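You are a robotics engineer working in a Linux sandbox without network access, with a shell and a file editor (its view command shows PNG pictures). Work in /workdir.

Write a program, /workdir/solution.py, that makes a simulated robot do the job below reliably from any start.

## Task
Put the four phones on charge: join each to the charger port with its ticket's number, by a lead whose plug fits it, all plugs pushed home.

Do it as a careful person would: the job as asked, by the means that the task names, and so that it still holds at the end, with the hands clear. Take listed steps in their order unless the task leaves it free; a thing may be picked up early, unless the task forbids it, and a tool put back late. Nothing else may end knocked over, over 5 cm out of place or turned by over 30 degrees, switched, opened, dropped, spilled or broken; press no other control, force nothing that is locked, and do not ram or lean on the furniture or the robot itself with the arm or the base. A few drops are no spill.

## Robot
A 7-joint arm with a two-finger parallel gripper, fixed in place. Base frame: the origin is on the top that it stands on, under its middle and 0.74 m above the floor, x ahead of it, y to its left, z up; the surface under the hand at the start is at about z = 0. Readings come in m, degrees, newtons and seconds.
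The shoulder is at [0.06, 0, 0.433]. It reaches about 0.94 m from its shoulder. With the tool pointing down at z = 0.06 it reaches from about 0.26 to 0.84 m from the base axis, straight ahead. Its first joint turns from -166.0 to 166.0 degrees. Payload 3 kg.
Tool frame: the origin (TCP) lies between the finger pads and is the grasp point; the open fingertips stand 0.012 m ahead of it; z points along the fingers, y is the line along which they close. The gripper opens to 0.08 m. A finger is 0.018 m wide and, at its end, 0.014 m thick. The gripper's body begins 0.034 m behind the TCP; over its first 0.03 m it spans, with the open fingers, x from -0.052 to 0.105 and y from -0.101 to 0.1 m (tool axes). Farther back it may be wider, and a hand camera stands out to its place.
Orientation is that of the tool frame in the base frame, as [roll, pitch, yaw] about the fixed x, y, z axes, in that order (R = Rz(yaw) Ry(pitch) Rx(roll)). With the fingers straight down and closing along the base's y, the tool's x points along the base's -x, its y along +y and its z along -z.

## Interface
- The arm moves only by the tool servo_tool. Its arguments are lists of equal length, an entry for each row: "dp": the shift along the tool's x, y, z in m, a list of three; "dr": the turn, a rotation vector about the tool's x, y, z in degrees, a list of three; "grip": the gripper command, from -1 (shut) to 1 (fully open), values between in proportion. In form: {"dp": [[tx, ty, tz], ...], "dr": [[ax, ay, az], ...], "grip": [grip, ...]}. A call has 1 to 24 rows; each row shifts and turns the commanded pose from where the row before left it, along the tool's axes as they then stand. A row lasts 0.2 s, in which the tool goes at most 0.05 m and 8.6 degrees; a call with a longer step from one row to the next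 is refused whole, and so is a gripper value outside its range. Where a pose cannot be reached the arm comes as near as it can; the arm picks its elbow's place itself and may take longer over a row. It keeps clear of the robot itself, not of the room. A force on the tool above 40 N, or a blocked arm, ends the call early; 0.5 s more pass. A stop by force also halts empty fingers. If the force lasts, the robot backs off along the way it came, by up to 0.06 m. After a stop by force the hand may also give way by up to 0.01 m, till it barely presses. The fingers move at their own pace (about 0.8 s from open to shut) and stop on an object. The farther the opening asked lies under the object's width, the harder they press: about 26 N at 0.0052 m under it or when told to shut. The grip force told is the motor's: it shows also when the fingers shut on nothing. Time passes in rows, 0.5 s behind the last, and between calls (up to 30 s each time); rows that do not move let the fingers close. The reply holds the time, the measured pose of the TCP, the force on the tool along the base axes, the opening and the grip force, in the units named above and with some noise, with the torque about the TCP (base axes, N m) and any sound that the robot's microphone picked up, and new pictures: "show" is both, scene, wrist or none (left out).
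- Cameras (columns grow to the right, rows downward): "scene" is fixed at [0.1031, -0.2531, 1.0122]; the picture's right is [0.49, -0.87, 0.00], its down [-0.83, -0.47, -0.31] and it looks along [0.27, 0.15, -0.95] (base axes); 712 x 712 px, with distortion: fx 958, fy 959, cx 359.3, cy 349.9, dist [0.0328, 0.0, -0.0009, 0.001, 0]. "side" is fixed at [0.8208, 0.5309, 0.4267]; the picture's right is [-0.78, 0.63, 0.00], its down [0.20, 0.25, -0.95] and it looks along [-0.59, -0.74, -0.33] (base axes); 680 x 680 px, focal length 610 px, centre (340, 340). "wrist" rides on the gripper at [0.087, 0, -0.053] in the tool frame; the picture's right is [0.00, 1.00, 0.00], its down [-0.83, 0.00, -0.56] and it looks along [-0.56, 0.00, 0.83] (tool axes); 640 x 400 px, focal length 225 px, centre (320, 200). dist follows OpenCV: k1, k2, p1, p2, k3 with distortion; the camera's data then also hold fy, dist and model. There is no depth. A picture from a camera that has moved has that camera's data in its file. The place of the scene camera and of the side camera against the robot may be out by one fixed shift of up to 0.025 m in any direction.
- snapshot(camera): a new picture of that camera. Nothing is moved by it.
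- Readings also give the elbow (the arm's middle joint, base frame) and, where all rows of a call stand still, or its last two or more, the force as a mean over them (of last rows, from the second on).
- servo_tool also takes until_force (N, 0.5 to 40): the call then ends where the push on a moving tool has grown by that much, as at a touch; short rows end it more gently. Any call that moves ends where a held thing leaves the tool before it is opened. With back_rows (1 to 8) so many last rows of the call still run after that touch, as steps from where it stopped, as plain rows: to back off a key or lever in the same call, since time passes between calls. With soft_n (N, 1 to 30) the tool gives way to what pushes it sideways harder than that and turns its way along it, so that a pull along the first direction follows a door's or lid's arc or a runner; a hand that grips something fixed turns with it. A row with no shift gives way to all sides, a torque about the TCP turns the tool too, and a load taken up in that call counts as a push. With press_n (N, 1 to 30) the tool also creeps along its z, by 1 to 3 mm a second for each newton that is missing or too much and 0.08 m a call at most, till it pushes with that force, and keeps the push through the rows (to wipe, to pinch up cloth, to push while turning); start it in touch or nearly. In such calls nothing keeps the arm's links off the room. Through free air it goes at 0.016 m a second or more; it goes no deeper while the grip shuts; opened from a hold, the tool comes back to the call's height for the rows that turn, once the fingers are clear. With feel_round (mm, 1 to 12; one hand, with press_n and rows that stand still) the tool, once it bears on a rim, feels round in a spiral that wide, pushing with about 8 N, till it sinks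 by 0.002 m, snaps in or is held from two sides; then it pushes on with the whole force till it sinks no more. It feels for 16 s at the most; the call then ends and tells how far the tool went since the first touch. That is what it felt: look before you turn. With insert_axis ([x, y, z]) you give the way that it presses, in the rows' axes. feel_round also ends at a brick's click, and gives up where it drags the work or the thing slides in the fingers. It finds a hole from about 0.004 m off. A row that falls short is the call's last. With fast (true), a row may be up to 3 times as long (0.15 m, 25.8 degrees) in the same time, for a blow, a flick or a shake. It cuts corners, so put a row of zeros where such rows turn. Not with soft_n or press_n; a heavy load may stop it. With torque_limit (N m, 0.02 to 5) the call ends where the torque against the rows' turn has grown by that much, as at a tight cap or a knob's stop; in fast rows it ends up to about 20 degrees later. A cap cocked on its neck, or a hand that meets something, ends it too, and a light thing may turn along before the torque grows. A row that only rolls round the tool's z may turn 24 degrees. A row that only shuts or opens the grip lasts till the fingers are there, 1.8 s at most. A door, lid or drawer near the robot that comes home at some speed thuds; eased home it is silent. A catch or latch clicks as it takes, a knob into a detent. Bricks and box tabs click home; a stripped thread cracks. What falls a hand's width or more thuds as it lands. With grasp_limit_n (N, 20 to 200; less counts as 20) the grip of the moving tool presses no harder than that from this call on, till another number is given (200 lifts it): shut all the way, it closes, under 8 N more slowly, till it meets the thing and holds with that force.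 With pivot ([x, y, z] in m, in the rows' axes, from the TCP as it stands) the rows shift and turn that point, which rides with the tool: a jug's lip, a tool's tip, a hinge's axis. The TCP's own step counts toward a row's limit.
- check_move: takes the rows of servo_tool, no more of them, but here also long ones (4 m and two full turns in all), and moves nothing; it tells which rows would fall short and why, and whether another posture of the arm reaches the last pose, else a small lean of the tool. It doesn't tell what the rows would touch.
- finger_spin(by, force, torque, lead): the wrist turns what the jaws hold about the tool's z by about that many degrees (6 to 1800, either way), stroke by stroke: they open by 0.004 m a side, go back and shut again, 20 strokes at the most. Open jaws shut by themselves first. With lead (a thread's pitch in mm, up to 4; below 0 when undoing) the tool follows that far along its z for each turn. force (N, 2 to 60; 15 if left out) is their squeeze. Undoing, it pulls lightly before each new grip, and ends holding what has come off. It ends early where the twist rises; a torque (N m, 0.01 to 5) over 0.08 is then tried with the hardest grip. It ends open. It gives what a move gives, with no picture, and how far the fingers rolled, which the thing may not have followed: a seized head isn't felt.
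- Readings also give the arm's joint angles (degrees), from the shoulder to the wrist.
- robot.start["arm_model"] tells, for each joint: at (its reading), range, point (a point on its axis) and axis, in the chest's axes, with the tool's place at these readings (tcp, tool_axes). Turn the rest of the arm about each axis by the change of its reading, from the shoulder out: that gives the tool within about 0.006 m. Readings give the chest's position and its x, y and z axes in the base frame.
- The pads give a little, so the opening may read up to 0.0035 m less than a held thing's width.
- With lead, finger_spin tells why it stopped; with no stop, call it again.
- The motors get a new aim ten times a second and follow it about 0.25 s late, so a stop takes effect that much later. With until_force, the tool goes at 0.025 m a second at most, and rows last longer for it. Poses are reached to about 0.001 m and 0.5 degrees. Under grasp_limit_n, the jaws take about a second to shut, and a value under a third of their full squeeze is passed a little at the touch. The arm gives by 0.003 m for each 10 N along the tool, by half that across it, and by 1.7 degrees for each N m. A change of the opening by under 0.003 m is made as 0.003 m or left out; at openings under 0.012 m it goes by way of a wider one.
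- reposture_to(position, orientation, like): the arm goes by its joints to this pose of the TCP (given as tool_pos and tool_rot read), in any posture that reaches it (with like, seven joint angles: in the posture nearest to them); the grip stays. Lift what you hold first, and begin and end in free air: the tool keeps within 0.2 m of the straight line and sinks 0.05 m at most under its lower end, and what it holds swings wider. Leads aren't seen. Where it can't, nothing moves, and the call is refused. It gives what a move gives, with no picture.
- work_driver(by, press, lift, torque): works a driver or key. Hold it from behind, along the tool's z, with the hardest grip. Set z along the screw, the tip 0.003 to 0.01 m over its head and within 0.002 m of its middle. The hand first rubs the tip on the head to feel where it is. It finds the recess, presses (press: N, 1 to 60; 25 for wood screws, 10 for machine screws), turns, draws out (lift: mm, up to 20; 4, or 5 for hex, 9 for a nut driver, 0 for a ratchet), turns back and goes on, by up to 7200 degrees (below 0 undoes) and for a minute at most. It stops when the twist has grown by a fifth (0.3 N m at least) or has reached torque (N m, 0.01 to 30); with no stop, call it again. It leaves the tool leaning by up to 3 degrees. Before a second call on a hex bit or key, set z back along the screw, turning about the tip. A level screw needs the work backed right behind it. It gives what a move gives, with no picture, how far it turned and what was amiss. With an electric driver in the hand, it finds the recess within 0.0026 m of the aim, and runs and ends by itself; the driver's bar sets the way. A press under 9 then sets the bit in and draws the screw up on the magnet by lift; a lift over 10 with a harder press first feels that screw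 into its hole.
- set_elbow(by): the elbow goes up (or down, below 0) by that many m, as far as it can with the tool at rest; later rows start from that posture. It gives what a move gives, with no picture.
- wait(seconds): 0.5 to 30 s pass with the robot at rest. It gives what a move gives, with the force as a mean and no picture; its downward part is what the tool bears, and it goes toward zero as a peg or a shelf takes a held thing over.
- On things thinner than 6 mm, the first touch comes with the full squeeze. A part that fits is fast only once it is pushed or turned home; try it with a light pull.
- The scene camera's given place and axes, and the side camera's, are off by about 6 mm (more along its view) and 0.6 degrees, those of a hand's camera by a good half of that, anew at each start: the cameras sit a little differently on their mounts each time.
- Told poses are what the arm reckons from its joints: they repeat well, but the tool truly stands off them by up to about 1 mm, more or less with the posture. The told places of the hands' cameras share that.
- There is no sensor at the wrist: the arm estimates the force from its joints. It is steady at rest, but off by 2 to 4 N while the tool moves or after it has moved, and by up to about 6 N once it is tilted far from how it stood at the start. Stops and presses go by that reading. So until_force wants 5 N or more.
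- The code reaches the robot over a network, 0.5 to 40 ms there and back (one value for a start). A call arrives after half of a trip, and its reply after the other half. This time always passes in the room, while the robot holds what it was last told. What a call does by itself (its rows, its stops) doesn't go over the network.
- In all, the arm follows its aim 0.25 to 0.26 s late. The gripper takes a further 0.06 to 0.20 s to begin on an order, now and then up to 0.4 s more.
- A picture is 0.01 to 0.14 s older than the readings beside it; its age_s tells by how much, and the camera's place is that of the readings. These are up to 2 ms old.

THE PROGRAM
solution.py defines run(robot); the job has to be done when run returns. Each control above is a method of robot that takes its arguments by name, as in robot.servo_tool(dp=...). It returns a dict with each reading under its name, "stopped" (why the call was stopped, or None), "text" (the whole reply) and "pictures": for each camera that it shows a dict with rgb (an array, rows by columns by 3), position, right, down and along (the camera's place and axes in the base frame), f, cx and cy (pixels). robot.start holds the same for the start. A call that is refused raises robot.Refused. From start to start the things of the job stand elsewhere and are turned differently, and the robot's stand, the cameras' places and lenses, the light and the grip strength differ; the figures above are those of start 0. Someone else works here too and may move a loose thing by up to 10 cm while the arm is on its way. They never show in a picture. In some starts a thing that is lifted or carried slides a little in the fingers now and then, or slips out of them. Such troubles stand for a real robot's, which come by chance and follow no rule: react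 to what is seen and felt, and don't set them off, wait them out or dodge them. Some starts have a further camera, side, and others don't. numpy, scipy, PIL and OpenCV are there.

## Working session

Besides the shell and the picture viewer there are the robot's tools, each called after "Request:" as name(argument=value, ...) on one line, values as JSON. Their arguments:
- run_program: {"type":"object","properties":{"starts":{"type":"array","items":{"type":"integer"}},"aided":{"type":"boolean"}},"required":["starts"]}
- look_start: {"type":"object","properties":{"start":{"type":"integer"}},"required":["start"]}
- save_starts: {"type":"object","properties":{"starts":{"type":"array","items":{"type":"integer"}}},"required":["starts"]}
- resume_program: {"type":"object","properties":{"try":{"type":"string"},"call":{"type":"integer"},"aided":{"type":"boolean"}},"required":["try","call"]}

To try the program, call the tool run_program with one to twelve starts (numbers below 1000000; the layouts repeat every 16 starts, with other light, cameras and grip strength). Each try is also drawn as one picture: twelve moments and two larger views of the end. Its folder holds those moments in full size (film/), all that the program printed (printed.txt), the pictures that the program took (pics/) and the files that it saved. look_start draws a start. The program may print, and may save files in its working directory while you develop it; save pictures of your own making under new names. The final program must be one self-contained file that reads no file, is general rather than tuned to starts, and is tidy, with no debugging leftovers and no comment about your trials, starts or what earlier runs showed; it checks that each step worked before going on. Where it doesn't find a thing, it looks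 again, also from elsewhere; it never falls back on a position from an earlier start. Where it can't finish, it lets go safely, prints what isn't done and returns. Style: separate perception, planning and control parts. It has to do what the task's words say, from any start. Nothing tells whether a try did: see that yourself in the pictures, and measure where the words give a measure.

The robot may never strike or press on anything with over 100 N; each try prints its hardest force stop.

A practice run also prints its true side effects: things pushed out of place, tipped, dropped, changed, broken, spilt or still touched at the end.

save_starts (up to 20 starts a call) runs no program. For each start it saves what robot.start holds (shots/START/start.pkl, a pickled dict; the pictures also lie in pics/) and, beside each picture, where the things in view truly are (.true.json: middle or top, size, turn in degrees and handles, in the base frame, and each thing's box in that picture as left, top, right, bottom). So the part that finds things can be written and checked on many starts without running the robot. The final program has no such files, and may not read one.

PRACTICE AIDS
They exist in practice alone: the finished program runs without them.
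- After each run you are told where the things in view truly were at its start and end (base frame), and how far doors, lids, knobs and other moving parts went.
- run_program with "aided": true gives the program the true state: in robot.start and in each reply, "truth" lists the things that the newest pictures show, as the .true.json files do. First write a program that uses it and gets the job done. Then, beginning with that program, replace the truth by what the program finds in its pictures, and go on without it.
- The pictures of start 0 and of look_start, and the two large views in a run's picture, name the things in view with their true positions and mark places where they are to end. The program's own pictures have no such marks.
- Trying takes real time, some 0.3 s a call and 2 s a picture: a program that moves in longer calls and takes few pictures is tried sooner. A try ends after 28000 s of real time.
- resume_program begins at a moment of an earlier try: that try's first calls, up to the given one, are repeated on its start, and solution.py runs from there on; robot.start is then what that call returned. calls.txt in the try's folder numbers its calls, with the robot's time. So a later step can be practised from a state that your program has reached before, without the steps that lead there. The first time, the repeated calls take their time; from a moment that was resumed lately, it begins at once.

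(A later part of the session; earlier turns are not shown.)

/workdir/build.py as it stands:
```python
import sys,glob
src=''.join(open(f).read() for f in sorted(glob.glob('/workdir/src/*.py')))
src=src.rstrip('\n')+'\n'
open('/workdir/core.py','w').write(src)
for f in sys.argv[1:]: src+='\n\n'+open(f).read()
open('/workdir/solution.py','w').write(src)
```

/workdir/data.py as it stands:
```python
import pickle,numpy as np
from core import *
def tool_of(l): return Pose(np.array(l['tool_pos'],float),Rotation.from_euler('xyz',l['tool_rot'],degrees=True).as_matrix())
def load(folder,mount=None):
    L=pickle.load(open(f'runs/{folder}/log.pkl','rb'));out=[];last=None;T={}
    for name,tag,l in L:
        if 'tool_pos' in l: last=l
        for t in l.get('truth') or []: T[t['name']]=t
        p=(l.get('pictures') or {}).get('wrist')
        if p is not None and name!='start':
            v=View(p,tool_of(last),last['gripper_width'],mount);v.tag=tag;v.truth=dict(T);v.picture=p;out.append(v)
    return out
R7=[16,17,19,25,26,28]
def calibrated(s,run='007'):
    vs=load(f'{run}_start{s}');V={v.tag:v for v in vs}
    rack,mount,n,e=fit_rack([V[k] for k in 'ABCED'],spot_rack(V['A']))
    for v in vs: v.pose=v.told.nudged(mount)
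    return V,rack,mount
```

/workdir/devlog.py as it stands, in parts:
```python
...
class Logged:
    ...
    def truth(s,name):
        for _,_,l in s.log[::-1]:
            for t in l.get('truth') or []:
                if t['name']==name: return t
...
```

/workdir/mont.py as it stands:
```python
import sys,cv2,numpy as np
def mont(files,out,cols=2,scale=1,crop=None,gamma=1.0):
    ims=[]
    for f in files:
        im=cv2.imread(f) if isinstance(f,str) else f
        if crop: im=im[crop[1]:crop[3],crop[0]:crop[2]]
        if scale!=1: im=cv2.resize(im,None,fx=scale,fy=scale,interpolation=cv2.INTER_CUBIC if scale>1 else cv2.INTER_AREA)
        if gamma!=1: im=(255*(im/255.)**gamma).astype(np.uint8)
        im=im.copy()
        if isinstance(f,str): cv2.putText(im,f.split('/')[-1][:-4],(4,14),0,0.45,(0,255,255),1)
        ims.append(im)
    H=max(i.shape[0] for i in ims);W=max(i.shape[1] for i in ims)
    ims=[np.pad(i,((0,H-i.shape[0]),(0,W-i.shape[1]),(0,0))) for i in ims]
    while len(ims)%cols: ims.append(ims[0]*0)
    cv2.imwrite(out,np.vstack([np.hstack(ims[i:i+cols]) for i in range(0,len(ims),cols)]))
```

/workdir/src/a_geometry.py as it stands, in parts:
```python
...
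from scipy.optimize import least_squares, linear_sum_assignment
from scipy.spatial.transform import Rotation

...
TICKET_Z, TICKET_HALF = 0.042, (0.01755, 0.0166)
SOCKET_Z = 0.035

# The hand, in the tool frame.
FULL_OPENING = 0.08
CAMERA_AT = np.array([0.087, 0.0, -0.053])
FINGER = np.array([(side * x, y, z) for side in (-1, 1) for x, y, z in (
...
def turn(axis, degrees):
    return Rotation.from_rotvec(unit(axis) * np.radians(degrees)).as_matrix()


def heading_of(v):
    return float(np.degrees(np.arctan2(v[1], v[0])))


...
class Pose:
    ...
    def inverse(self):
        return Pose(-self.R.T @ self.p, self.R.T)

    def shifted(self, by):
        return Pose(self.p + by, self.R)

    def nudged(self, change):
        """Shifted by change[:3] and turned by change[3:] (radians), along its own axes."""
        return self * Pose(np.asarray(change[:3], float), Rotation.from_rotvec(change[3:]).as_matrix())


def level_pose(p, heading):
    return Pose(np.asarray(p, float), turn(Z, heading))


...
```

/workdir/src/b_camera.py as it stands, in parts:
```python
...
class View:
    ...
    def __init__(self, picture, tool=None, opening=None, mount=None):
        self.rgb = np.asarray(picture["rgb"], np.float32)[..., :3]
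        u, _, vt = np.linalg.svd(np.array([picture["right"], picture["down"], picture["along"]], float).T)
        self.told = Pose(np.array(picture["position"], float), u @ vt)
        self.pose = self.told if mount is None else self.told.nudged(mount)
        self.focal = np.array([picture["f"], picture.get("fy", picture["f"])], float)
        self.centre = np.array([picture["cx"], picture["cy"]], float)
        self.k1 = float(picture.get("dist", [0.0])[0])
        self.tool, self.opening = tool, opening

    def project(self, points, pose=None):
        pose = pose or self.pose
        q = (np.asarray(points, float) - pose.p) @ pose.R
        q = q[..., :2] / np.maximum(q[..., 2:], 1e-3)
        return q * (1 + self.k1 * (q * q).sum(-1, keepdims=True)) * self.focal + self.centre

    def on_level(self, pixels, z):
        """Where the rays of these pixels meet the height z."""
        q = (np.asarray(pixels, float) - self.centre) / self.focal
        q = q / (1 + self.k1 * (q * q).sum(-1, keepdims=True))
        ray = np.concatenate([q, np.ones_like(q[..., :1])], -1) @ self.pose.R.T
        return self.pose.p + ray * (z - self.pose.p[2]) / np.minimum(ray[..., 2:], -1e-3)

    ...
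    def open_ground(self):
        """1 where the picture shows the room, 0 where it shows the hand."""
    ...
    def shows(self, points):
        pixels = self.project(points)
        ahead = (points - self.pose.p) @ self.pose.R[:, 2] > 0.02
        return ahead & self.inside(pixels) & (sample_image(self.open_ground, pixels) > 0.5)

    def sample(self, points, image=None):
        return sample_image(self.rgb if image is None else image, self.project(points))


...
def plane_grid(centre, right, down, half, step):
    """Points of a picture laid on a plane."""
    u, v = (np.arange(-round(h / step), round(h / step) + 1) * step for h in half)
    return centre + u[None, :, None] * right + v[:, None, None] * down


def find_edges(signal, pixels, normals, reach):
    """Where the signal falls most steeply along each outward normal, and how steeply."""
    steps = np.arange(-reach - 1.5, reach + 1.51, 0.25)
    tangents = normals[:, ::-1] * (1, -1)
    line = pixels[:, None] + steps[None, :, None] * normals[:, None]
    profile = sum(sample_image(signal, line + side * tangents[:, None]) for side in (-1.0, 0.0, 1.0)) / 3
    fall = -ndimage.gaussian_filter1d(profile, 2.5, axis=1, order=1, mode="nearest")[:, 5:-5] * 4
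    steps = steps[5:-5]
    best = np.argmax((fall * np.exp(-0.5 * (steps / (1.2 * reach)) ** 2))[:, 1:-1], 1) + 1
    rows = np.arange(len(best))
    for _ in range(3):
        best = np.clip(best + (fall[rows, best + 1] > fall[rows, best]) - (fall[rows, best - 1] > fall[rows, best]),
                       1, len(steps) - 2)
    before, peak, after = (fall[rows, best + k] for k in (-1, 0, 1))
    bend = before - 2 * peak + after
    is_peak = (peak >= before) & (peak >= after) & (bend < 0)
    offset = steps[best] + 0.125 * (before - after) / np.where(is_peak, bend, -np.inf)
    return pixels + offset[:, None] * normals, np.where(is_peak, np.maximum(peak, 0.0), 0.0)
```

View /workdir/dbg/a.png

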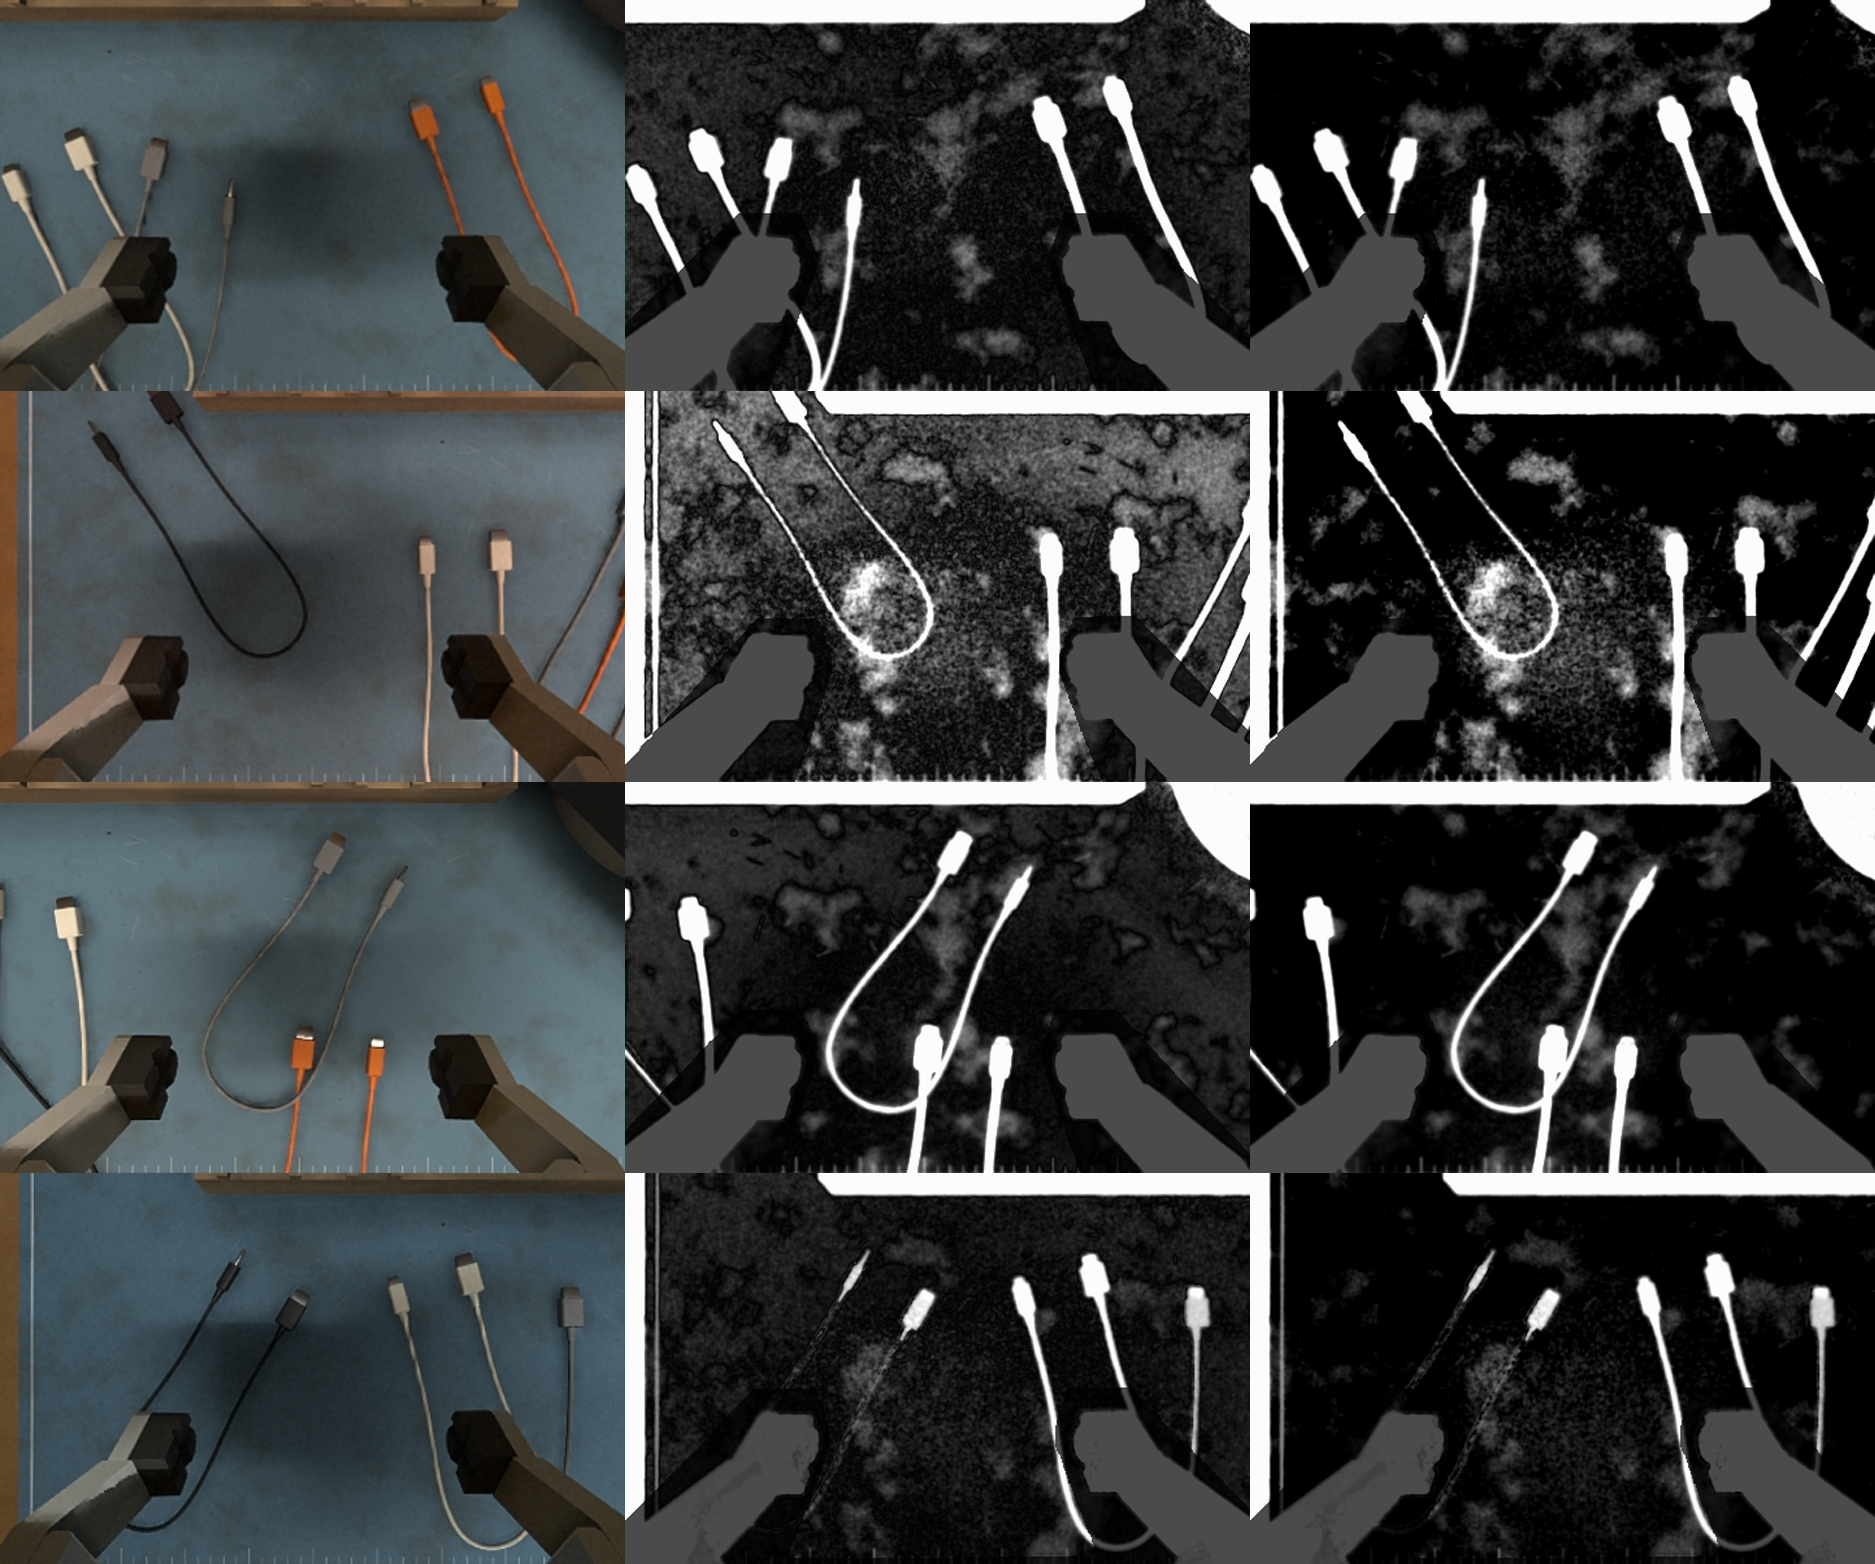

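```bash
cd /workdir && cat > t3.py <<'E'
from data import *
np.set_printoptions(precision=2,suppress=True,linewidth=200)
import pickle
C={}
for s in R7:
    V,rack,mount=calibrated(s);C[s]=(V,rack,mount)
    for k in ('S1','S2'):
        v=V[k];g=rack(plane_grid(np.array([0,.14,.0]),-X,Y,(.3,.11),.002));ok=v.shows(g)
        m=np.median(v.sample(g)[ok],0);o=f'{s} {k} mat {m.astype(int)} {np.log(m[2]/m[0]):.2f} '
        for n in ('black','grey','white','orange'):
            t=v.truth.get(n+' wide plug')
            if not t: continue
            a=np.radians(t['yaw']+90);c=np.array(t['centre'])+(rack.p-np.append(np.round(rack.p[:2]/.005)*.005,0))*(abs(rack.R[0,0])>.9)
            g=plane_grid(c+[0,0,.004],np.array([np.cos(a),np.sin(a),0]),np.array([-np.sin(a),np.cos(a),0]),(.005,.002),.001)
            if not v.shows(g).all(): continue
            q=np.median(v.sample(g).reshape(-1,3),0);o+=f' {n} {q/m} {np.log(q[2]/q[0]/m[2]*m[0]):.2f}'
        print(o)
pickle.dump(C,open('dbg/C7.pkl','wb'))
E
python3 t3.py
```

```text
16 S1 mat [72 86 90] 0.22  black [0.42 0.31 0.26] -0.46 grey [1.48 1.15 1.01] -0.38 white [2.84 2.17 1.77] -0.47 orange [2.26 0.92 0.31] -1.99
16 S2 mat [75 89 91] 0.20  black [0.63 0.48 0.41] -0.42 grey [1.41 1.1  0.98] -0.36 white [2.04 1.54 1.23] -0.51
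17 S1 mat [ 91 111 125] 0.32  black [0.56 0.43 0.38] -0.38 grey [1.48 1.19 1.05] -0.34 white [2.42 1.86 1.5 ] -0.48 orange [2.44 1.02 0.3 ] -2.10
17 S2 mat [ 81 101 113] 0.32  black [0.37 0.27 0.24] -0.45 grey [1.59 1.27 1.14] -0.33 white [2.51 1.9  1.54] -0.49
19 S1 mat [ 87  95 100] 0.13  grey [1.34 1.06 0.94] -0.36 white [2.49 1.9  1.53] -0.49 orange [1.42 0.53 0.09] -2.73
19 S2 mat [86 93 96] 0.11  black [0.44 0.32 0.28] -0.45 grey [1.82 1.45 1.3 ] -0.34 white [2.47 1.88 1.54] -0.47 orange [2.96 1.27 0.4 ] -2.01
25 S1 mat [ 95 115 121] 0.25  grey [1.53 1.21 1.08] -0.35 white [2.68 2.08 1.71] -0.45 orange [1.93 0.78 0.19] -2.30
25 S2 mat [ 83 102 108] 0.26  black [0.48 0.37 0.32] -0.41 grey [1.62 1.27 1.12] -0.37 white [2.54 1.91 1.55] -0.49
26 S1 mat [ 89 105 110] 0.22  black [0.47 0.35 0.3 ] -0.43 grey [1.17 0.92 0.82] -0.35 white [2.73 2.1  1.72] -0.46 orange [1.99 0.83 0.33] -1.80
26 S2 mat [78 93 96] 0.21  black [0.35 0.25 0.21] -0.52 grey [1.45 1.14 1.02] -0.36 white [2.2  1.65 1.33] -0.50 orange [2.96 1.28 0.5 ] -1.79
28 S1 mat [ 74  95 106] 0.36  black [0.46 0.35 0.31] -0.39 grey [1.51 1.17 1.04] -0.37 white [2.85 2.18 1.77] -0.48 orange [2.17 0.88 0.3 ] -1.99
28 S2 mat [59 77 84] 0.35  black [0.63 0.49 0.43] -0.39 grey [1.62 1.27 1.12] -0.36 white [2.36 1.77 1.42] -0.51 orange [3.06 1.25 0.32] -2.26
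```

```bash
cd /workdir && python3 - <<'E'
s=open('src/a_geometry.py').read()
s=s.replace('''# The hand, in the tool frame.''','''

@dataclass(frozen=True)
class Kind:
    """A kind of plug. Its frame: origin on the shoulder where the tip leaves the body, x to the tip."""
    name: str
    width: float
    thickness: float
    tip_length: float
    tip_width: float
    tip_thickness: float


WIDE = Kind("wide", 0.0156, 0.008, 0.009, 0.0115, 0.0045)
FLAT = Kind("flat", 0.0117, 0.008, 0.0063, 0.008, 0.0026)
ROUND = Kind("round", 0.009, 0.009, 0.014, 0.003, 0.003)
KINDS = (WIDE, FLAT, ROUND)
BODY_LENGTH, TAIL_LENGTH, CORD_WIDTH = 0.022, 0.032, 0.0036

# The hand, in the tool frame.''').replace('SOCKET_Z = 0.035\n\n\n\n','SOCKET_Z = 0.035\n\n\n')
open('src/a_geometry.py','w').write(s)
s=open('src/b_camera.py').read()
s=s.replace('''    def on_level(self, pixels, z):
        """Where the rays of these pixels meet the height z."""
        q = (np.asarray(pixels, float) - self.centre) / self.focal
        q = q / (1 + self.k1 * (q * q).sum(-1, keepdims=True))
        ray = np.concatenate([q, np.ones_like(q[..., :1])], -1) @ self.pose.R.T
''','''    def rays(self, pixels):
        q = (np.asarray(pixels, float) - self.centre) / self.focal
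        q = q / (1 + self.k1 * (q * q).sum(-1, keepdims=True))
        return np.concatenate([q, np.ones_like(q[..., :1])], -1) @ self.pose.R.T

    def on_level(self, pixels, z):
        """Where the rays of these pixels meet the height z."""
        ray = self.rays(pixels)
''')
s=s[:s.index('def find_edges')]
open('src/b_camera.py','w').write(s)
E
cat > src/d_plugs.py <<'E'
# ======================================================================================
# Perception: plugs and cords
# ======================================================================================

def mat_hue(views, rack):
    """log(blue / red) of the mat under this light, as the hand camera sees it."""
    grid = rack(plane_grid(np.array([0.0, 0.13, 0.0]), X, Y, (0.25, 0.1), 0.004))
    colours = np.concatenate([view.sample(grid)[view.shows(grid)] for view in views])
    return float(np.median(np.log((colours[:, 2] + 3) / (colours[:, 0] + 3))))


class MatView:
    """A view of the blue mat: its colours over the mat's, and how far a lead covers each pixel."""

    def __init__(self, view, hue):
        self.view = view
        rgb = cv2.GaussianBlur(view.rgb, (0, 0), 0.5) + 3
        smooth = cv2.GaussianBlur(rgb, (0, 0), 1.0)
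        likeness = np.clip((np.log(smooth[..., 2] / smooth[..., 0]) - hue + 0.27) / 0.12, 0, 1)
        sunk = smooth[..., 1] < 0.7 * cv2.morphologyEx(smooth[..., 1], cv2.MORPH_CLOSE, np.ones((13, 13)))
        weight = cv2.erode((likeness * view.open_ground * ~sunk).astype(np.float32), np.ones((3, 3))) + 1e-6
        layers = np.dstack([rgb * weight[..., None], weight])
        total = sum(share * cv2.GaussianBlur(layers, (0, 0), sigma) for sigma, share in ((3.5, 1.0), (14, 0.08)))
        self.tint = rgb / (total[..., :3] / total[..., 3:])
        self.cover = 1 - (self.tint[..., 2] - 0.67 * self.tint[..., 0]) / 0.33


@dataclass
class Plug:
    """A plug as seen: quality is the share of the picture around it that its outline explains."""
    kind: Kind
    pose: Pose
    tint: np.ndarray = None
    quality: float = 0.0

    @property
    def middle(self):
        return self.pose(-X * BODY_LENGTH / 2)


def plug_outline(kind, x, y, slope_x=0.0, slope_y=0.0):
    """How far rays pass outside the tip and outside the rest; they cross the plug's level at x, y."""
    def part(rear, front, width, thickness):
        side = np.abs(y) - (width + thickness * (np.sqrt(1 + slope_y ** 2) - 1)) / 2
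        end = np.maximum(rear - x, x - front) - 0.4 * thickness * np.abs(slope_x)
        return np.maximum(side, end)

    relief = np.interp(x, (-TAIL_LENGTH - 0.002, -TAIL_LENGTH, -BODY_LENGTH), (CORD_WIDTH, 0.0045, 0.006))
    rest = np.minimum(part(-BODY_LENGTH, 0.0, kind.width, kind.thickness), part(-1.0, -0.01, relief, relief))
    return part(-0.005, kind.tip_length, kind.tip_width, kind.tip_thickness), rest


def fit_plug(mat, kind, guess, spread):
    """The plug's pose that fits its outline best; spread tells how far it may be from the guess."""
    view = mat.view
    box = view.project(guess([(x, y, 0) for x in (-0.038, 0.019) for y in (-0.015, 0.015)]))
    low, high = np.floor(box.min(0)).astype(int), np.ceil(box.max(0)).astype(int)
    pixels = np.stack(np.meshgrid(np.arange(max(low[0], 0), min(high[0], view.rgb.shape[1])),
                                  np.arange(max(low[1], 0), min(high[1], view.rgb.shape[0]))), -1).reshape(-1, 2)
    pixel_size = np.linalg.norm(guess.p - view.pose.p) / view.focal[0]

    def crossing(pose):
        ray, eye = rays @ pose.R, pose.inverse()(view.pose.p)
        slope = ray[:, :2] / np.minimum(ray[:, 2:], -0.2)
        return (*(eye[:2] - slope * eye[2]).T, *slope.T)

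    rays = view.rays(pixels)
    x, y = crossing(guess)[:2]
    keep = (x > -0.038) & (x < 0.019) & (np.abs(y) < 0.015) & (view.open_ground[pixels[:, 1], pixels[:, 0]] > 0)
    if keep.sum() * pixel_size ** 2 < 0.0005:
        return Plug(kind, guess)
    (columns, rows), rays = pixels[keep].T, rays[keep]
    cover = np.minimum(mat.cover[rows, columns], 6.0)
    spread = np.array(spread, float) * np.repeat([1.0, np.pi / 180], 3)
    free = np.diag(spread)[:, spread > 0]
    inner = plug_outline(kind, *crossing(guess))[1] < -0.0015
    scale = 1 + max(np.median(cover[inner]) - 1, 0) * np.clip(cover - 1, 0, 1) if inner.any() else 1.0

    def misfit(values, blur):
        tip, rest = (expit(-1.7 * d / blur) for d in plug_outline(kind, *crossing(guess.nudged(free @ values[3:]))))
        ground, tip_cover, rest_cover = values[:3] + (0.0, 1.0, 1.0)
        model = ground + (rest_cover - ground) * rest + (tip_cover - ground) * np.maximum(tip - rest, 0)
        return np.concatenate([(model - cover) / scale / 0.2, values[:3] * (10, 10, 1), values[3:] * 3])

    values = np.zeros(3 + free.shape[1])
    for blur in (max(0.0015, pixel_size), 0.9 * pixel_size):
        result = least_squares(misfit, values, loss="soft_l1", args=(blur,), max_nfev=15, ftol=1e-4)
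        values = result.x
    pose = guess.nudged(free @ values[3:])
    errors = np.minimum(np.abs(result.fun[:len(cover)]) * 0.2, 1.0)
    blank = np.minimum(np.abs(cover - np.median(cover)) / scale, 1.0)
    top = pose(plane_grid(np.array([-0.009, 0.0, 0.003]), X, Y, (0.006, 0.001), 0.001))
    tint = np.median(view.sample(top, mat.tint).reshape(-1, 3), 0)
    return Plug(kind, pose, tint, 1 - (errors ** 2).sum() / (blank ** 2).sum())


LYING = (0.004, 0.004, 0.0, 0.0, 0.0, 12.0)


def find_plugs(mat, rack, middle, half):
    """The loose plugs in a part of the mat (rack frame)."""
    step = 0.001
    grid = plane_grid(np.array([middle[0], middle[1], 0.004]), X, Y, half, step)
    seen = mat.view.shows(rack(grid))
    cover = np.where(seen, np.clip(mat.view.sample(rack(grid), mat.cover), 0, 1), 0.4).astype(np.float32)
    offsets = plane_grid(np.zeros(3), X, Y, (0.03, 0.03), step)
    options, scores = list(itertools.product(KINDS, range(0, 360, 10))), []
    for kind, heading in options:
        x, y, _ = np.moveaxis(offsets @ turn(Z, heading) - X * BODY_LENGTH / 2, -1, 0)
        tip, rest = plug_outline(kind, x, y)
        gap = np.where(x > -0.04, np.minimum(tip, rest), 1.0)
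        zones = ((gap < 0) & (x > 0), 0.2), ((gap < 0) & (x <= 0) & (x > -BODY_LENGTH), 0.6), \
            ((gap < 0) & (x <= -BODY_LENGTH), 0.2), ((gap > 0.001) & (gap < 0.0045) & (x > -0.028), -1.0)
        kernel = sum(zone * share / zone.sum() for zone, share in zones)
        scores.append(cv2.filter2D(cover, -1, kernel.astype(np.float32)))
    best, choice = np.max(scores, 0) * seen, np.argmax(scores, 0)
    plugs = []
    for row, column in np.argwhere((best > 0.48) & (best == ndimage.maximum_filter(best, 19))):
        heading = options[choice[row, column]][1]
        fits = []
        for kind, flip in itertools.product(KINDS, (0, 180)):
            guess = rack * level_pose(grid[row, column] * (1, 1, 0), heading + flip)
            fits.append(fit_plug(mat, kind, guess.nudged([BODY_LENGTH / 2, 0, kind.thickness / 2, 0, 0, 0]), LYING))
        plug = max(fits, key=lambda fit: fit.quality)
        plug.dbg=(best[row,column],[round(f.quality,2) for f in fits])
        plugs.append(plug)
    return plugs


E
sed -i 's/^from scipy.spatial.transform import Rotation/from scipy.spatial.transform import Rotation\nfrom scipy.special import expit/' src/a_geometry.py
python3 build.py && cat > t4.py <<'E'
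from data import *
import time,sys
np.set_printoptions(precision=2,suppress=True,linewidth=200)
KN={k.name:k for k in KINDS}
def true_plug(t):
    k=KN[t['name'].split()[1]];P=level_pose(t['centre'],t['yaw']+90)
    return P.shifted(P.R[:,0]*((TAIL_LENGTH+k.tip_length)/2-k.tip_length))
def report(plugs,v,tag,T):
    for p in plugs:
        n,t=min(T.items(),key=lambda e:np.linalg.norm(np.array(e[1]['centre'])-p.middle))
        tp=true_plug(t);e=tp.inverse()*p.pose
        ok=np.linalg.norm(e.p)<.012
        print(tag,n[:-5] if ok else 'FALSE',p.kind.name,'' if not ok or p.kind.name in n else 'WRONGKIND',e.p[:2]*1000,'%.0f'%heading_of(e.R[:,0]),'q %.2f'%p.quality,'%.2f'%p.dbg[0],p.dbg[1])
if __name__=='__main__':
  for s in map(int,sys.argv[1:]):
    V,rack,mount=calibrated(s);hue=mat_hue([V['S1'],V['S2']],rack)
    T={n:t for n,t in list(V.values())[-1].truth.items() if 'plug' in n}
    for k,x in (('S1',-.10),('S2',.16)):
        t=time.time();m=MatView(V[k],hue);ps=find_plugs(m,rack,(x,.12),(.24,.16));report(ps,V[k],f'{s} {k}',T)
    print('%.1fs'%(time.time()-t))
E
python3 t4.py 17 19 26 | sed 's/np.float64//g; s/np.float32//g'
```

```text
17 S1 FALSE wide  [197.84 -30.77] -17 q 0.44 0.65 [(0.44), (0.39), (0.34), (0.36), (0.35), (0.41)]
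17 S1 orange wide wide  [1.2  0.15] -1 q 0.92 0.60 [(0.92), (0.6), (0.81), (0.45), (0.66), (0.34)]
17 S1 grey wide wide  [0.02 1.6 ] 1 q 0.98 0.65 [(0.98), (0.77), (0.86), (0.7), (0.75), (0.64)]
17 S1 orange flat flat  [0.64 0.72] -2 q 0.92 0.81 [(0.62), (0.33), (0.92), (0.48), (0.85), (0.41)]
17 S1 grey round round  [-1.02  1.48] -1 q 0.93 0.49 [(0.75), (0.71), (0.87), (0.81), (0.93), (0.88)]
17 S1 FALSE round  [-43.25   2.26] -2 q 0.55 0.71 [(-0.22), (-0.27), (0.2), (0.2), (0.51), (0.55)]
17 S1 white wide wide  [0.12 1.87] 1 q 0.91 0.77 [(0.91), (0.71), (0.78), (0.59), (0.63), (0.55)]
17 S1 FALSE round  [-65.89   1.85] -2 q 0.59 0.71 [(-0.28), (-0.3), (0.2), (0.21), (0.56), (0.59)]
17 S1 FALSE round  [-83.36   2.47] -4 q 0.58 0.71 [(-0.26), (-0.3), (0.18), (0.21), (0.55), (0.58)]
17 S1 white wide wide  [0.11 2.36] 1 q 0.88 0.63 [(0.46), (0.88), (0.46), (0.8), (0.52), (0.73)]
17 S1 FALSE round  [-75.57   2.85] 1 q 0.51 0.70 [(-0.16), (-0.29), (0.14), (0.2), (0.5), (0.51)]
17 S1 white flat flat  [-0.05  0.99] -0 q 0.96 0.79 [(0.9), (0.75), (0.96), (0.76), (0.85), (0.76)]
17 S1 black wide wide  [0.02 2.24] 4 q 0.96 0.49 [(0.96), (0.73), (0.87), (0.66), (0.77), (0.64)]
17 S1 FALSE round  [ -62.27 -106.69] 1 q 0.55 0.71 [(-0.29), (-0.18), (0.18), (0.21), (0.55), (0.54)]
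17 S1 black wide wide  [0.86 1.64] 2 q 0.97 0.57 [(0.65), (0.97), (0.63), (0.9), (0.68), (0.84)]
17 S1 FALSE round  [-76.19  -0.8 ] 7 q 0.73 0.60 [(0.45), (0.58), (0.6), (0.69), (0.73), (0.72)]
17 S1 FALSE round  [ -91.64 -108.37] 10 q 0.46 0.66 [(-0.11), (-0.09), (0.14), (0.14), (0.44), (0.46)]
17 S1 FALSE round  [-128.33   -9.39] -168 q 0.81 0.58 [(0.52), (0.57), (0.61), (0.67), (0.8), (0.81)]
17 S1 FALSE round  [-146.93  -13.26] 10 q 0.80 0.61 [(0.52), (0.51), (0.67), (0.66), (0.8), (0.79)]
17 S1 FALSE round  [-141.24 -157.67] -96 q 0.21 0.57 [(-0.05), (-0.05), (0.13), (0.09), (0.21), (0.21)]
17 S2 FALSE wide  [92.18  9.81] -61 q 0.34 0.51 [(0.34), (0.32), (0.26), (0.13), (0.26), (0.12)]
17 S2 grey wide wide  [-0.15  0.68] -2 q 0.94 0.65 [(0.94), (0.72), (0.82), (0.62), (0.72), (0.57)]
17 S2 grey wide wide  [-0.37  1.41] -0 q 0.94 0.49 [(0.58), (0.94), (0.57), (0.87), (0.62), (0.8)]
17 S2 white wide wide  [-0.35  0.67] 1 q 0.88 0.66 [(0.88), (0.69), (0.73), (0.55), (0.57), (0.5)]
17 S2 white flat flat  [0.01 0.56] 1 q 0.96 0.79 [(0.91), (0.79), (0.96), (0.8), (0.82), (0.75)]
17 S2 black wide wide  [0.85 1.21] 0 q 0.98 0.81 [(0.98), (0.76), (0.85), (0.67), (0.69), (0.61)]
17 S2 FALSE flat  [-22.32   1.34] 2 q 0.75 0.59 [(0.41), (0.57), (0.57), (0.75), (0.69), (0.74)]
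17 S2 black round round  [0.97 0.61] 1 q 0.95 0.73 [(0.69), (0.69), (0.84), (0.84), (0.95), (0.92)]
17 S2 FALSE round  [-72.39  -0.44] 6 q 0.68 0.61 [(0.41), (0.52), (0.56), (0.63), (0.68), (0.67)]
17 S2 FALSE round  [-123.35   -8.25] -169 q 0.78 0.59 [(0.46), (0.58), (0.56), (0.67), (0.75), (0.78)]
17 S2 FALSE flat  [-163.48  -12.  ] -175 q 0.78 0.50 [(0.71), (0.49), (0.78), (0.69), (0.76), (0.74)]
2.4s
19 S1 FALSE wide  [ -32.28 -138.85] -40 q 0.42 0.63 [(0.42), (0.37), (0.37), (0.36), (0.32), (0.35)]
19 S1 FALSE round  [146.43 -54.14] -162 q 0.64 0.53 [(0.48), (0.53), (0.52), (0.55), (0.63), (0.64)]
19 S1 FALSE flat  [128.84 -56.54] -171 q 0.63 0.53 [(0.61), (0.6), (0.63), (0.58), (0.6), (0.59)]
19 S1 grey wide wide  [-1.32  1.92] -0 q 0.95 0.60 [(0.95), (0.7), (0.83), (0.63), (0.56), (0.58)]
19 S1 grey round round  [-1.55  1.79] -1 q 0.92 0.50 [(0.77), (0.73), (0.88), (0.83), (0.92), (0.87)]
19 S1 white wide wide  [-0.26  3.53] 1 q 0.93 0.69 [(0.93), (0.75), (0.77), (0.64), (0.6), (0.57)]
19 S1 white flat flat  [-0.22  3.26] 1 q 0.94 0.80 [(0.92), (0.74), (0.94), (0.74), (0.83), (0.75)]
19 S1 FALSE wide  [  77.06 -138.51] 103 q 0.64 0.50 [(0.64), (0.57), (0.51), (0.48), (0.5), (0.44)]
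19 S1 orange wide wide  [-1.18  2.14] 1 q 0.93 0.68 [(0.93), (0.64), (0.75), (0.52), (0.62), (0.41)]
19 S1 white wide wide  [-1.17  3.87] 1 q 0.92 0.57 [(0.61), (0.92), (0.38), (0.83), (0.61), (0.74)]
19 S1 white flat flat  [-2.26  3.52] 2 q 0.94 0.62 [(0.5), (0.92), (0.55), (0.94), (0.62), (0.9)]
19 S1 orange flat flat  [-1.78  2.03] -0 q 0.86 0.81 [(0.63), (0.33), (0.86), (0.33), (0.77), (0.3)]
19 S1 FALSE round  [-50.14   1.88] -0 q 0.80 0.58 [(0.59), (0.53), (0.7), (0.68), (0.78), (0.8)]
19 S1 FALSE round  [-50.71   1.54] 1 q 0.60 0.71 [(-0.21), (-0.28), (0.23), (0.23), (0.59), (0.6)]
19 S1 FALSE round  [-55.27   2.18] -0 q 0.62 0.71 [(-0.15), (-0.19), (0.22), (0.27), (0.58), (0.62)]
19 S1 FALSE round  [-109.5    0. ] -175 q 0.57 0.70 [(-0.16), (-0.14), (0.16), (0.17), (0.57), (0.55)]
19 S1 FALSE round  [-110.11    3.36] -5 q 0.59 0.70 [(-0.12), (-0.16), (0.2), (0.19), (0.59), (0.59)]
19 S2 black wide wide  [0.93 2.22] 0 q 0.98 0.80 [(0.98), (0.8), (0.88), (0.73), (0.75), (0.66)]
19 S2 black round round  [0.78 2.06] 1 q 0.96 0.72 [(0.74), (0.71), (0.89), (0.83), (0.96), (0.92)]
19 S2 white wide wide  [-0.41  2.41] -2 q 0.93 0.68 [(0.93), (0.74), (0.77), (0.6), (0.63), (0.56)]
19 S2 white flat wide WRONGKIND [-1.15  2.71] -1 q 0.93 0.81 [(0.93), (0.76), (0.93), (0.75), (0.78), (0.71)]
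19 S2 white wide wide  [-1.43  2.28] -2 q 0.94 0.57 [(0.63), (0.94), (0.57), (0.83), (0.64), (0.76)]
19 S2 orange wide wide  [-0.56  0.87] -1 q 0.85 0.66 [(0.85), (0.53), (0.83), (0.54), (0.76), (0.55)]
19 S2 white flat flat  [-1.89  2.73] -1 q 0.93 0.61 [(0.27), (0.7), (0.39), (0.93), (0.55), (0.86)]
19 S2 FALSE wide  [-30.63   0.78] -3 q 0.56 0.72 [(-0.19), (0.56), (0.09), (0.03), (0.46), (0.42)]
19 S2 FALSE round  [-105.82    6.66] -6 q 0.85 0.50 [(0.46), (0.58), (0.59), (0.69), (0.83), (0.85)]
2.1s
26 S1 FALSE wide  [129.58  -2.33] -6 q 0.47 0.63 [(0.47), (0.39), (0.42), (0.43), (0.39), (0.42)]
26 S1 grey wide wide  [-2.35  0.11] 0 q 0.96 0.64 [(0.96), (0.7), (0.81), (0.6), (0.63), (0.52)]
26 S1 grey round round  [-2.97 -0.36] 0 q 0.94 0.60 [(0.77), (0.73), (0.88), (0.84), (0.94), (0.9)]
26 S1 white flat flat  [-2.25  1.18] 1 q 0.95 0.50 [(0.74), (0.92), (0.73), (0.95), (0.76), (0.85)]
26 S1 white wide wide  [-2.36  2.04] 2 q 0.93 0.67 [(0.93), (0.72), (0.81), (0.62), (0.68), (0.59)]
26 S1 white wide flat WRONGKIND [-7.59  0.34] -1 q 0.90 0.68 [(0.39), (0.76), (0.52), (0.9), (0.7), (0.72)]
26 S1 orange wide wide  [-4.02  0.15] -0 q 0.78 0.59 [(0.78), (0.55), (0.65), (0.42), (0.55), (0.35)]
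26 S1 orange flat flat  [-4.06  0.43] -1 q 0.85 0.78 [(0.56), (0.3), (0.85), (0.34), (0.78), (0.32)]
26 S1 FALSE flat  [-55.86   4.86] 8 q 0.66 0.48 [(0.28), (0.57), (0.38), (0.66), (0.49), (0.52)]
26 S1 FALSE round  [-69.3    1.57] 180 q 0.53 0.67 [(-0.17), (-0.25), (0.21), (0.2), (0.53), (0.53)]
26 S1 FALSE round  [-64.96   1.06] -1 q 0.54 0.68 [(-0.11), (-0.02), (0.14), (0.23), (0.53), (0.54)]
26 S1 FALSE round  [-104.67    2.92] 176 q 0.41 0.67 [(-0.09), (-0.05), (-0.08), (0.19), (0.27), (0.41)]
26 S1 FALSE round  [-97.66   0.71] -177 q 0.44 0.68 [(-0.02), (-0.09), (0.16), (0.01), (0.44), (0.4)]
26 S2 white flat flat  [-2.1   0.41] -0 q 0.94 0.84 [(0.9), (0.72), (0.94), (0.73), (0.8), (0.71)]
26 S2 white wide wide  [-2.18  0.29] -1 q 0.93 0.72 [(0.93), (0.74), (0.76), (0.62), (0.57), (0.56)]
26 S2 white flat flat  [-6.53  0.49] -0 q 0.90 0.65 [(0.34), (0.57), (0.53), (0.9), (0.71), (0.66)]
26 S2 white wide wide  [-3.38 -0.02] -2 q 0.91 0.63 [(0.54), (0.91), (0.47), (0.82), (0.52), (0.73)]
26 S2 FALSE round  [-23.55 -23.17] 145 q 0.79 0.65 [(0.4), (0.43), (0.6), (0.62), (0.79), (0.78)]
26 S2 black wide wide  [-1.53  1.81] 0 q 0.94 0.79 [(0.94), (0.7), (0.8), (0.62), (0.64), (0.54)]
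26 S2 black round round  [-1.48  1.15] -0 q 0.94 0.67 [(0.75), (0.72), (0.87), (0.83), (0.94), (0.89)]
26 S2 FALSE round  [-54.94   2.4 ] -40 q 0.67 0.56 [(0.4), (0.55), (0.48), (0.67), (0.65), (0.67)]
26 S2 FALSE round  [-65.72  11.15] -41 q 0.72 0.56 [(0.44), (0.57), (0.56), (0.67), (0.72), (0.72)]
26 S2 FALSE round  [-81.73  24.98] -37 q 0.77 0.55 [(0.45), (0.52), (0.56), (0.66), (0.72), (0.77)]
26 S2 FALSE flat  [-117.61  -47.98] -44 q 0.79 0.49 [(0.76), (0.39), (0.79), (0.48), (0.69), (0.65)]
26 S2 FALSE round  [-160.5    -1.48] 129 q 0.60 0.50 [(0.39), (0.44), (0.45), (0.59), (0.59), (0.6)]
2.6s
```

```bash
cd /workdir && python3 - <<'E'
s=open('src/d_plugs.py').read()
s=s.replace('''        self.cover = 1 - (self.tint[..., 2] - 0.67 * self.tint[..., 0]) / 0.33
''','''        cover = 1 - (self.tint[..., 2] - 0.67 * self.tint[..., 0]) / 0.33
        self.cover = cover / np.maximum(cv2.dilate(cover, np.ones((5, 5))), 1.0)
''')
s=s.replace('''    cover = np.minimum(mat.cover[rows, columns], 6.0)
''','''    cover = mat.cover[rows, columns]
''')
s=s.replace('''    inner = plug_outline(kind, *crossing(guess))[1] < -0.0015
    scale = 1 + max(np.median(cover[inner]) - 1, 0) * np.clip(cover - 1, 0, 1) if inner.any() else 1.0
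''','')
s=s.replace('(model - cover) / scale / 0.2','(model - cover) / 0.2').replace('np.median(cover)) / scale,','np.median(cover)),').replace('values[:3] + (0.0, 1.0, 1.0)','values[:3] + (0.0, 0.9, 0.9)')
open('src/d_plugs.py','w').write(s)
E
python3 build.py; cat > t5.py <<'E'
from t4 import *
from mont import mont
ims=[]
for s in (17,19,25):
    V,rack,mount=calibrated(s);hue=mat_hue([V['S1'],V['S2']],rack)
    for n in ('white flat','white wide','grey round','orange wide','orange flat','black round','black wide'):
        v=V.get(n) or V['S1'];m=MatView(v,hue);k=KN[n.split()[1]]
        p=fit_plug(m,k,true_plug(v.truth[n+' plug']),LYING)
        g=plane_grid(np.array([-.012,0,0]),-Y,-X,(.018,.032),.00015)
        a=v.sample(p.pose(g))[...,::-1].astype(np.uint8)
        c=np.repeat((np.clip(v.sample(p.pose(g),m.cover)*.8+.15,0,1)*255).astype(np.uint8)[...,None],3,2)
        d=np.minimum(*plug_outline(k,g[...,0],g[...,1]));c[np.abs(d)<.00008]=(0,0,255)
        cv2.putText(a,'%.2f'%p.quality,(2,20),0,.6,(0,255,255),1)
        ims.append(np.vstack([a,c]))
mont(ims,'dbg/a.png',cols=11,scale=.7)
E
python3 t5.py
```

```text
(no output)
```

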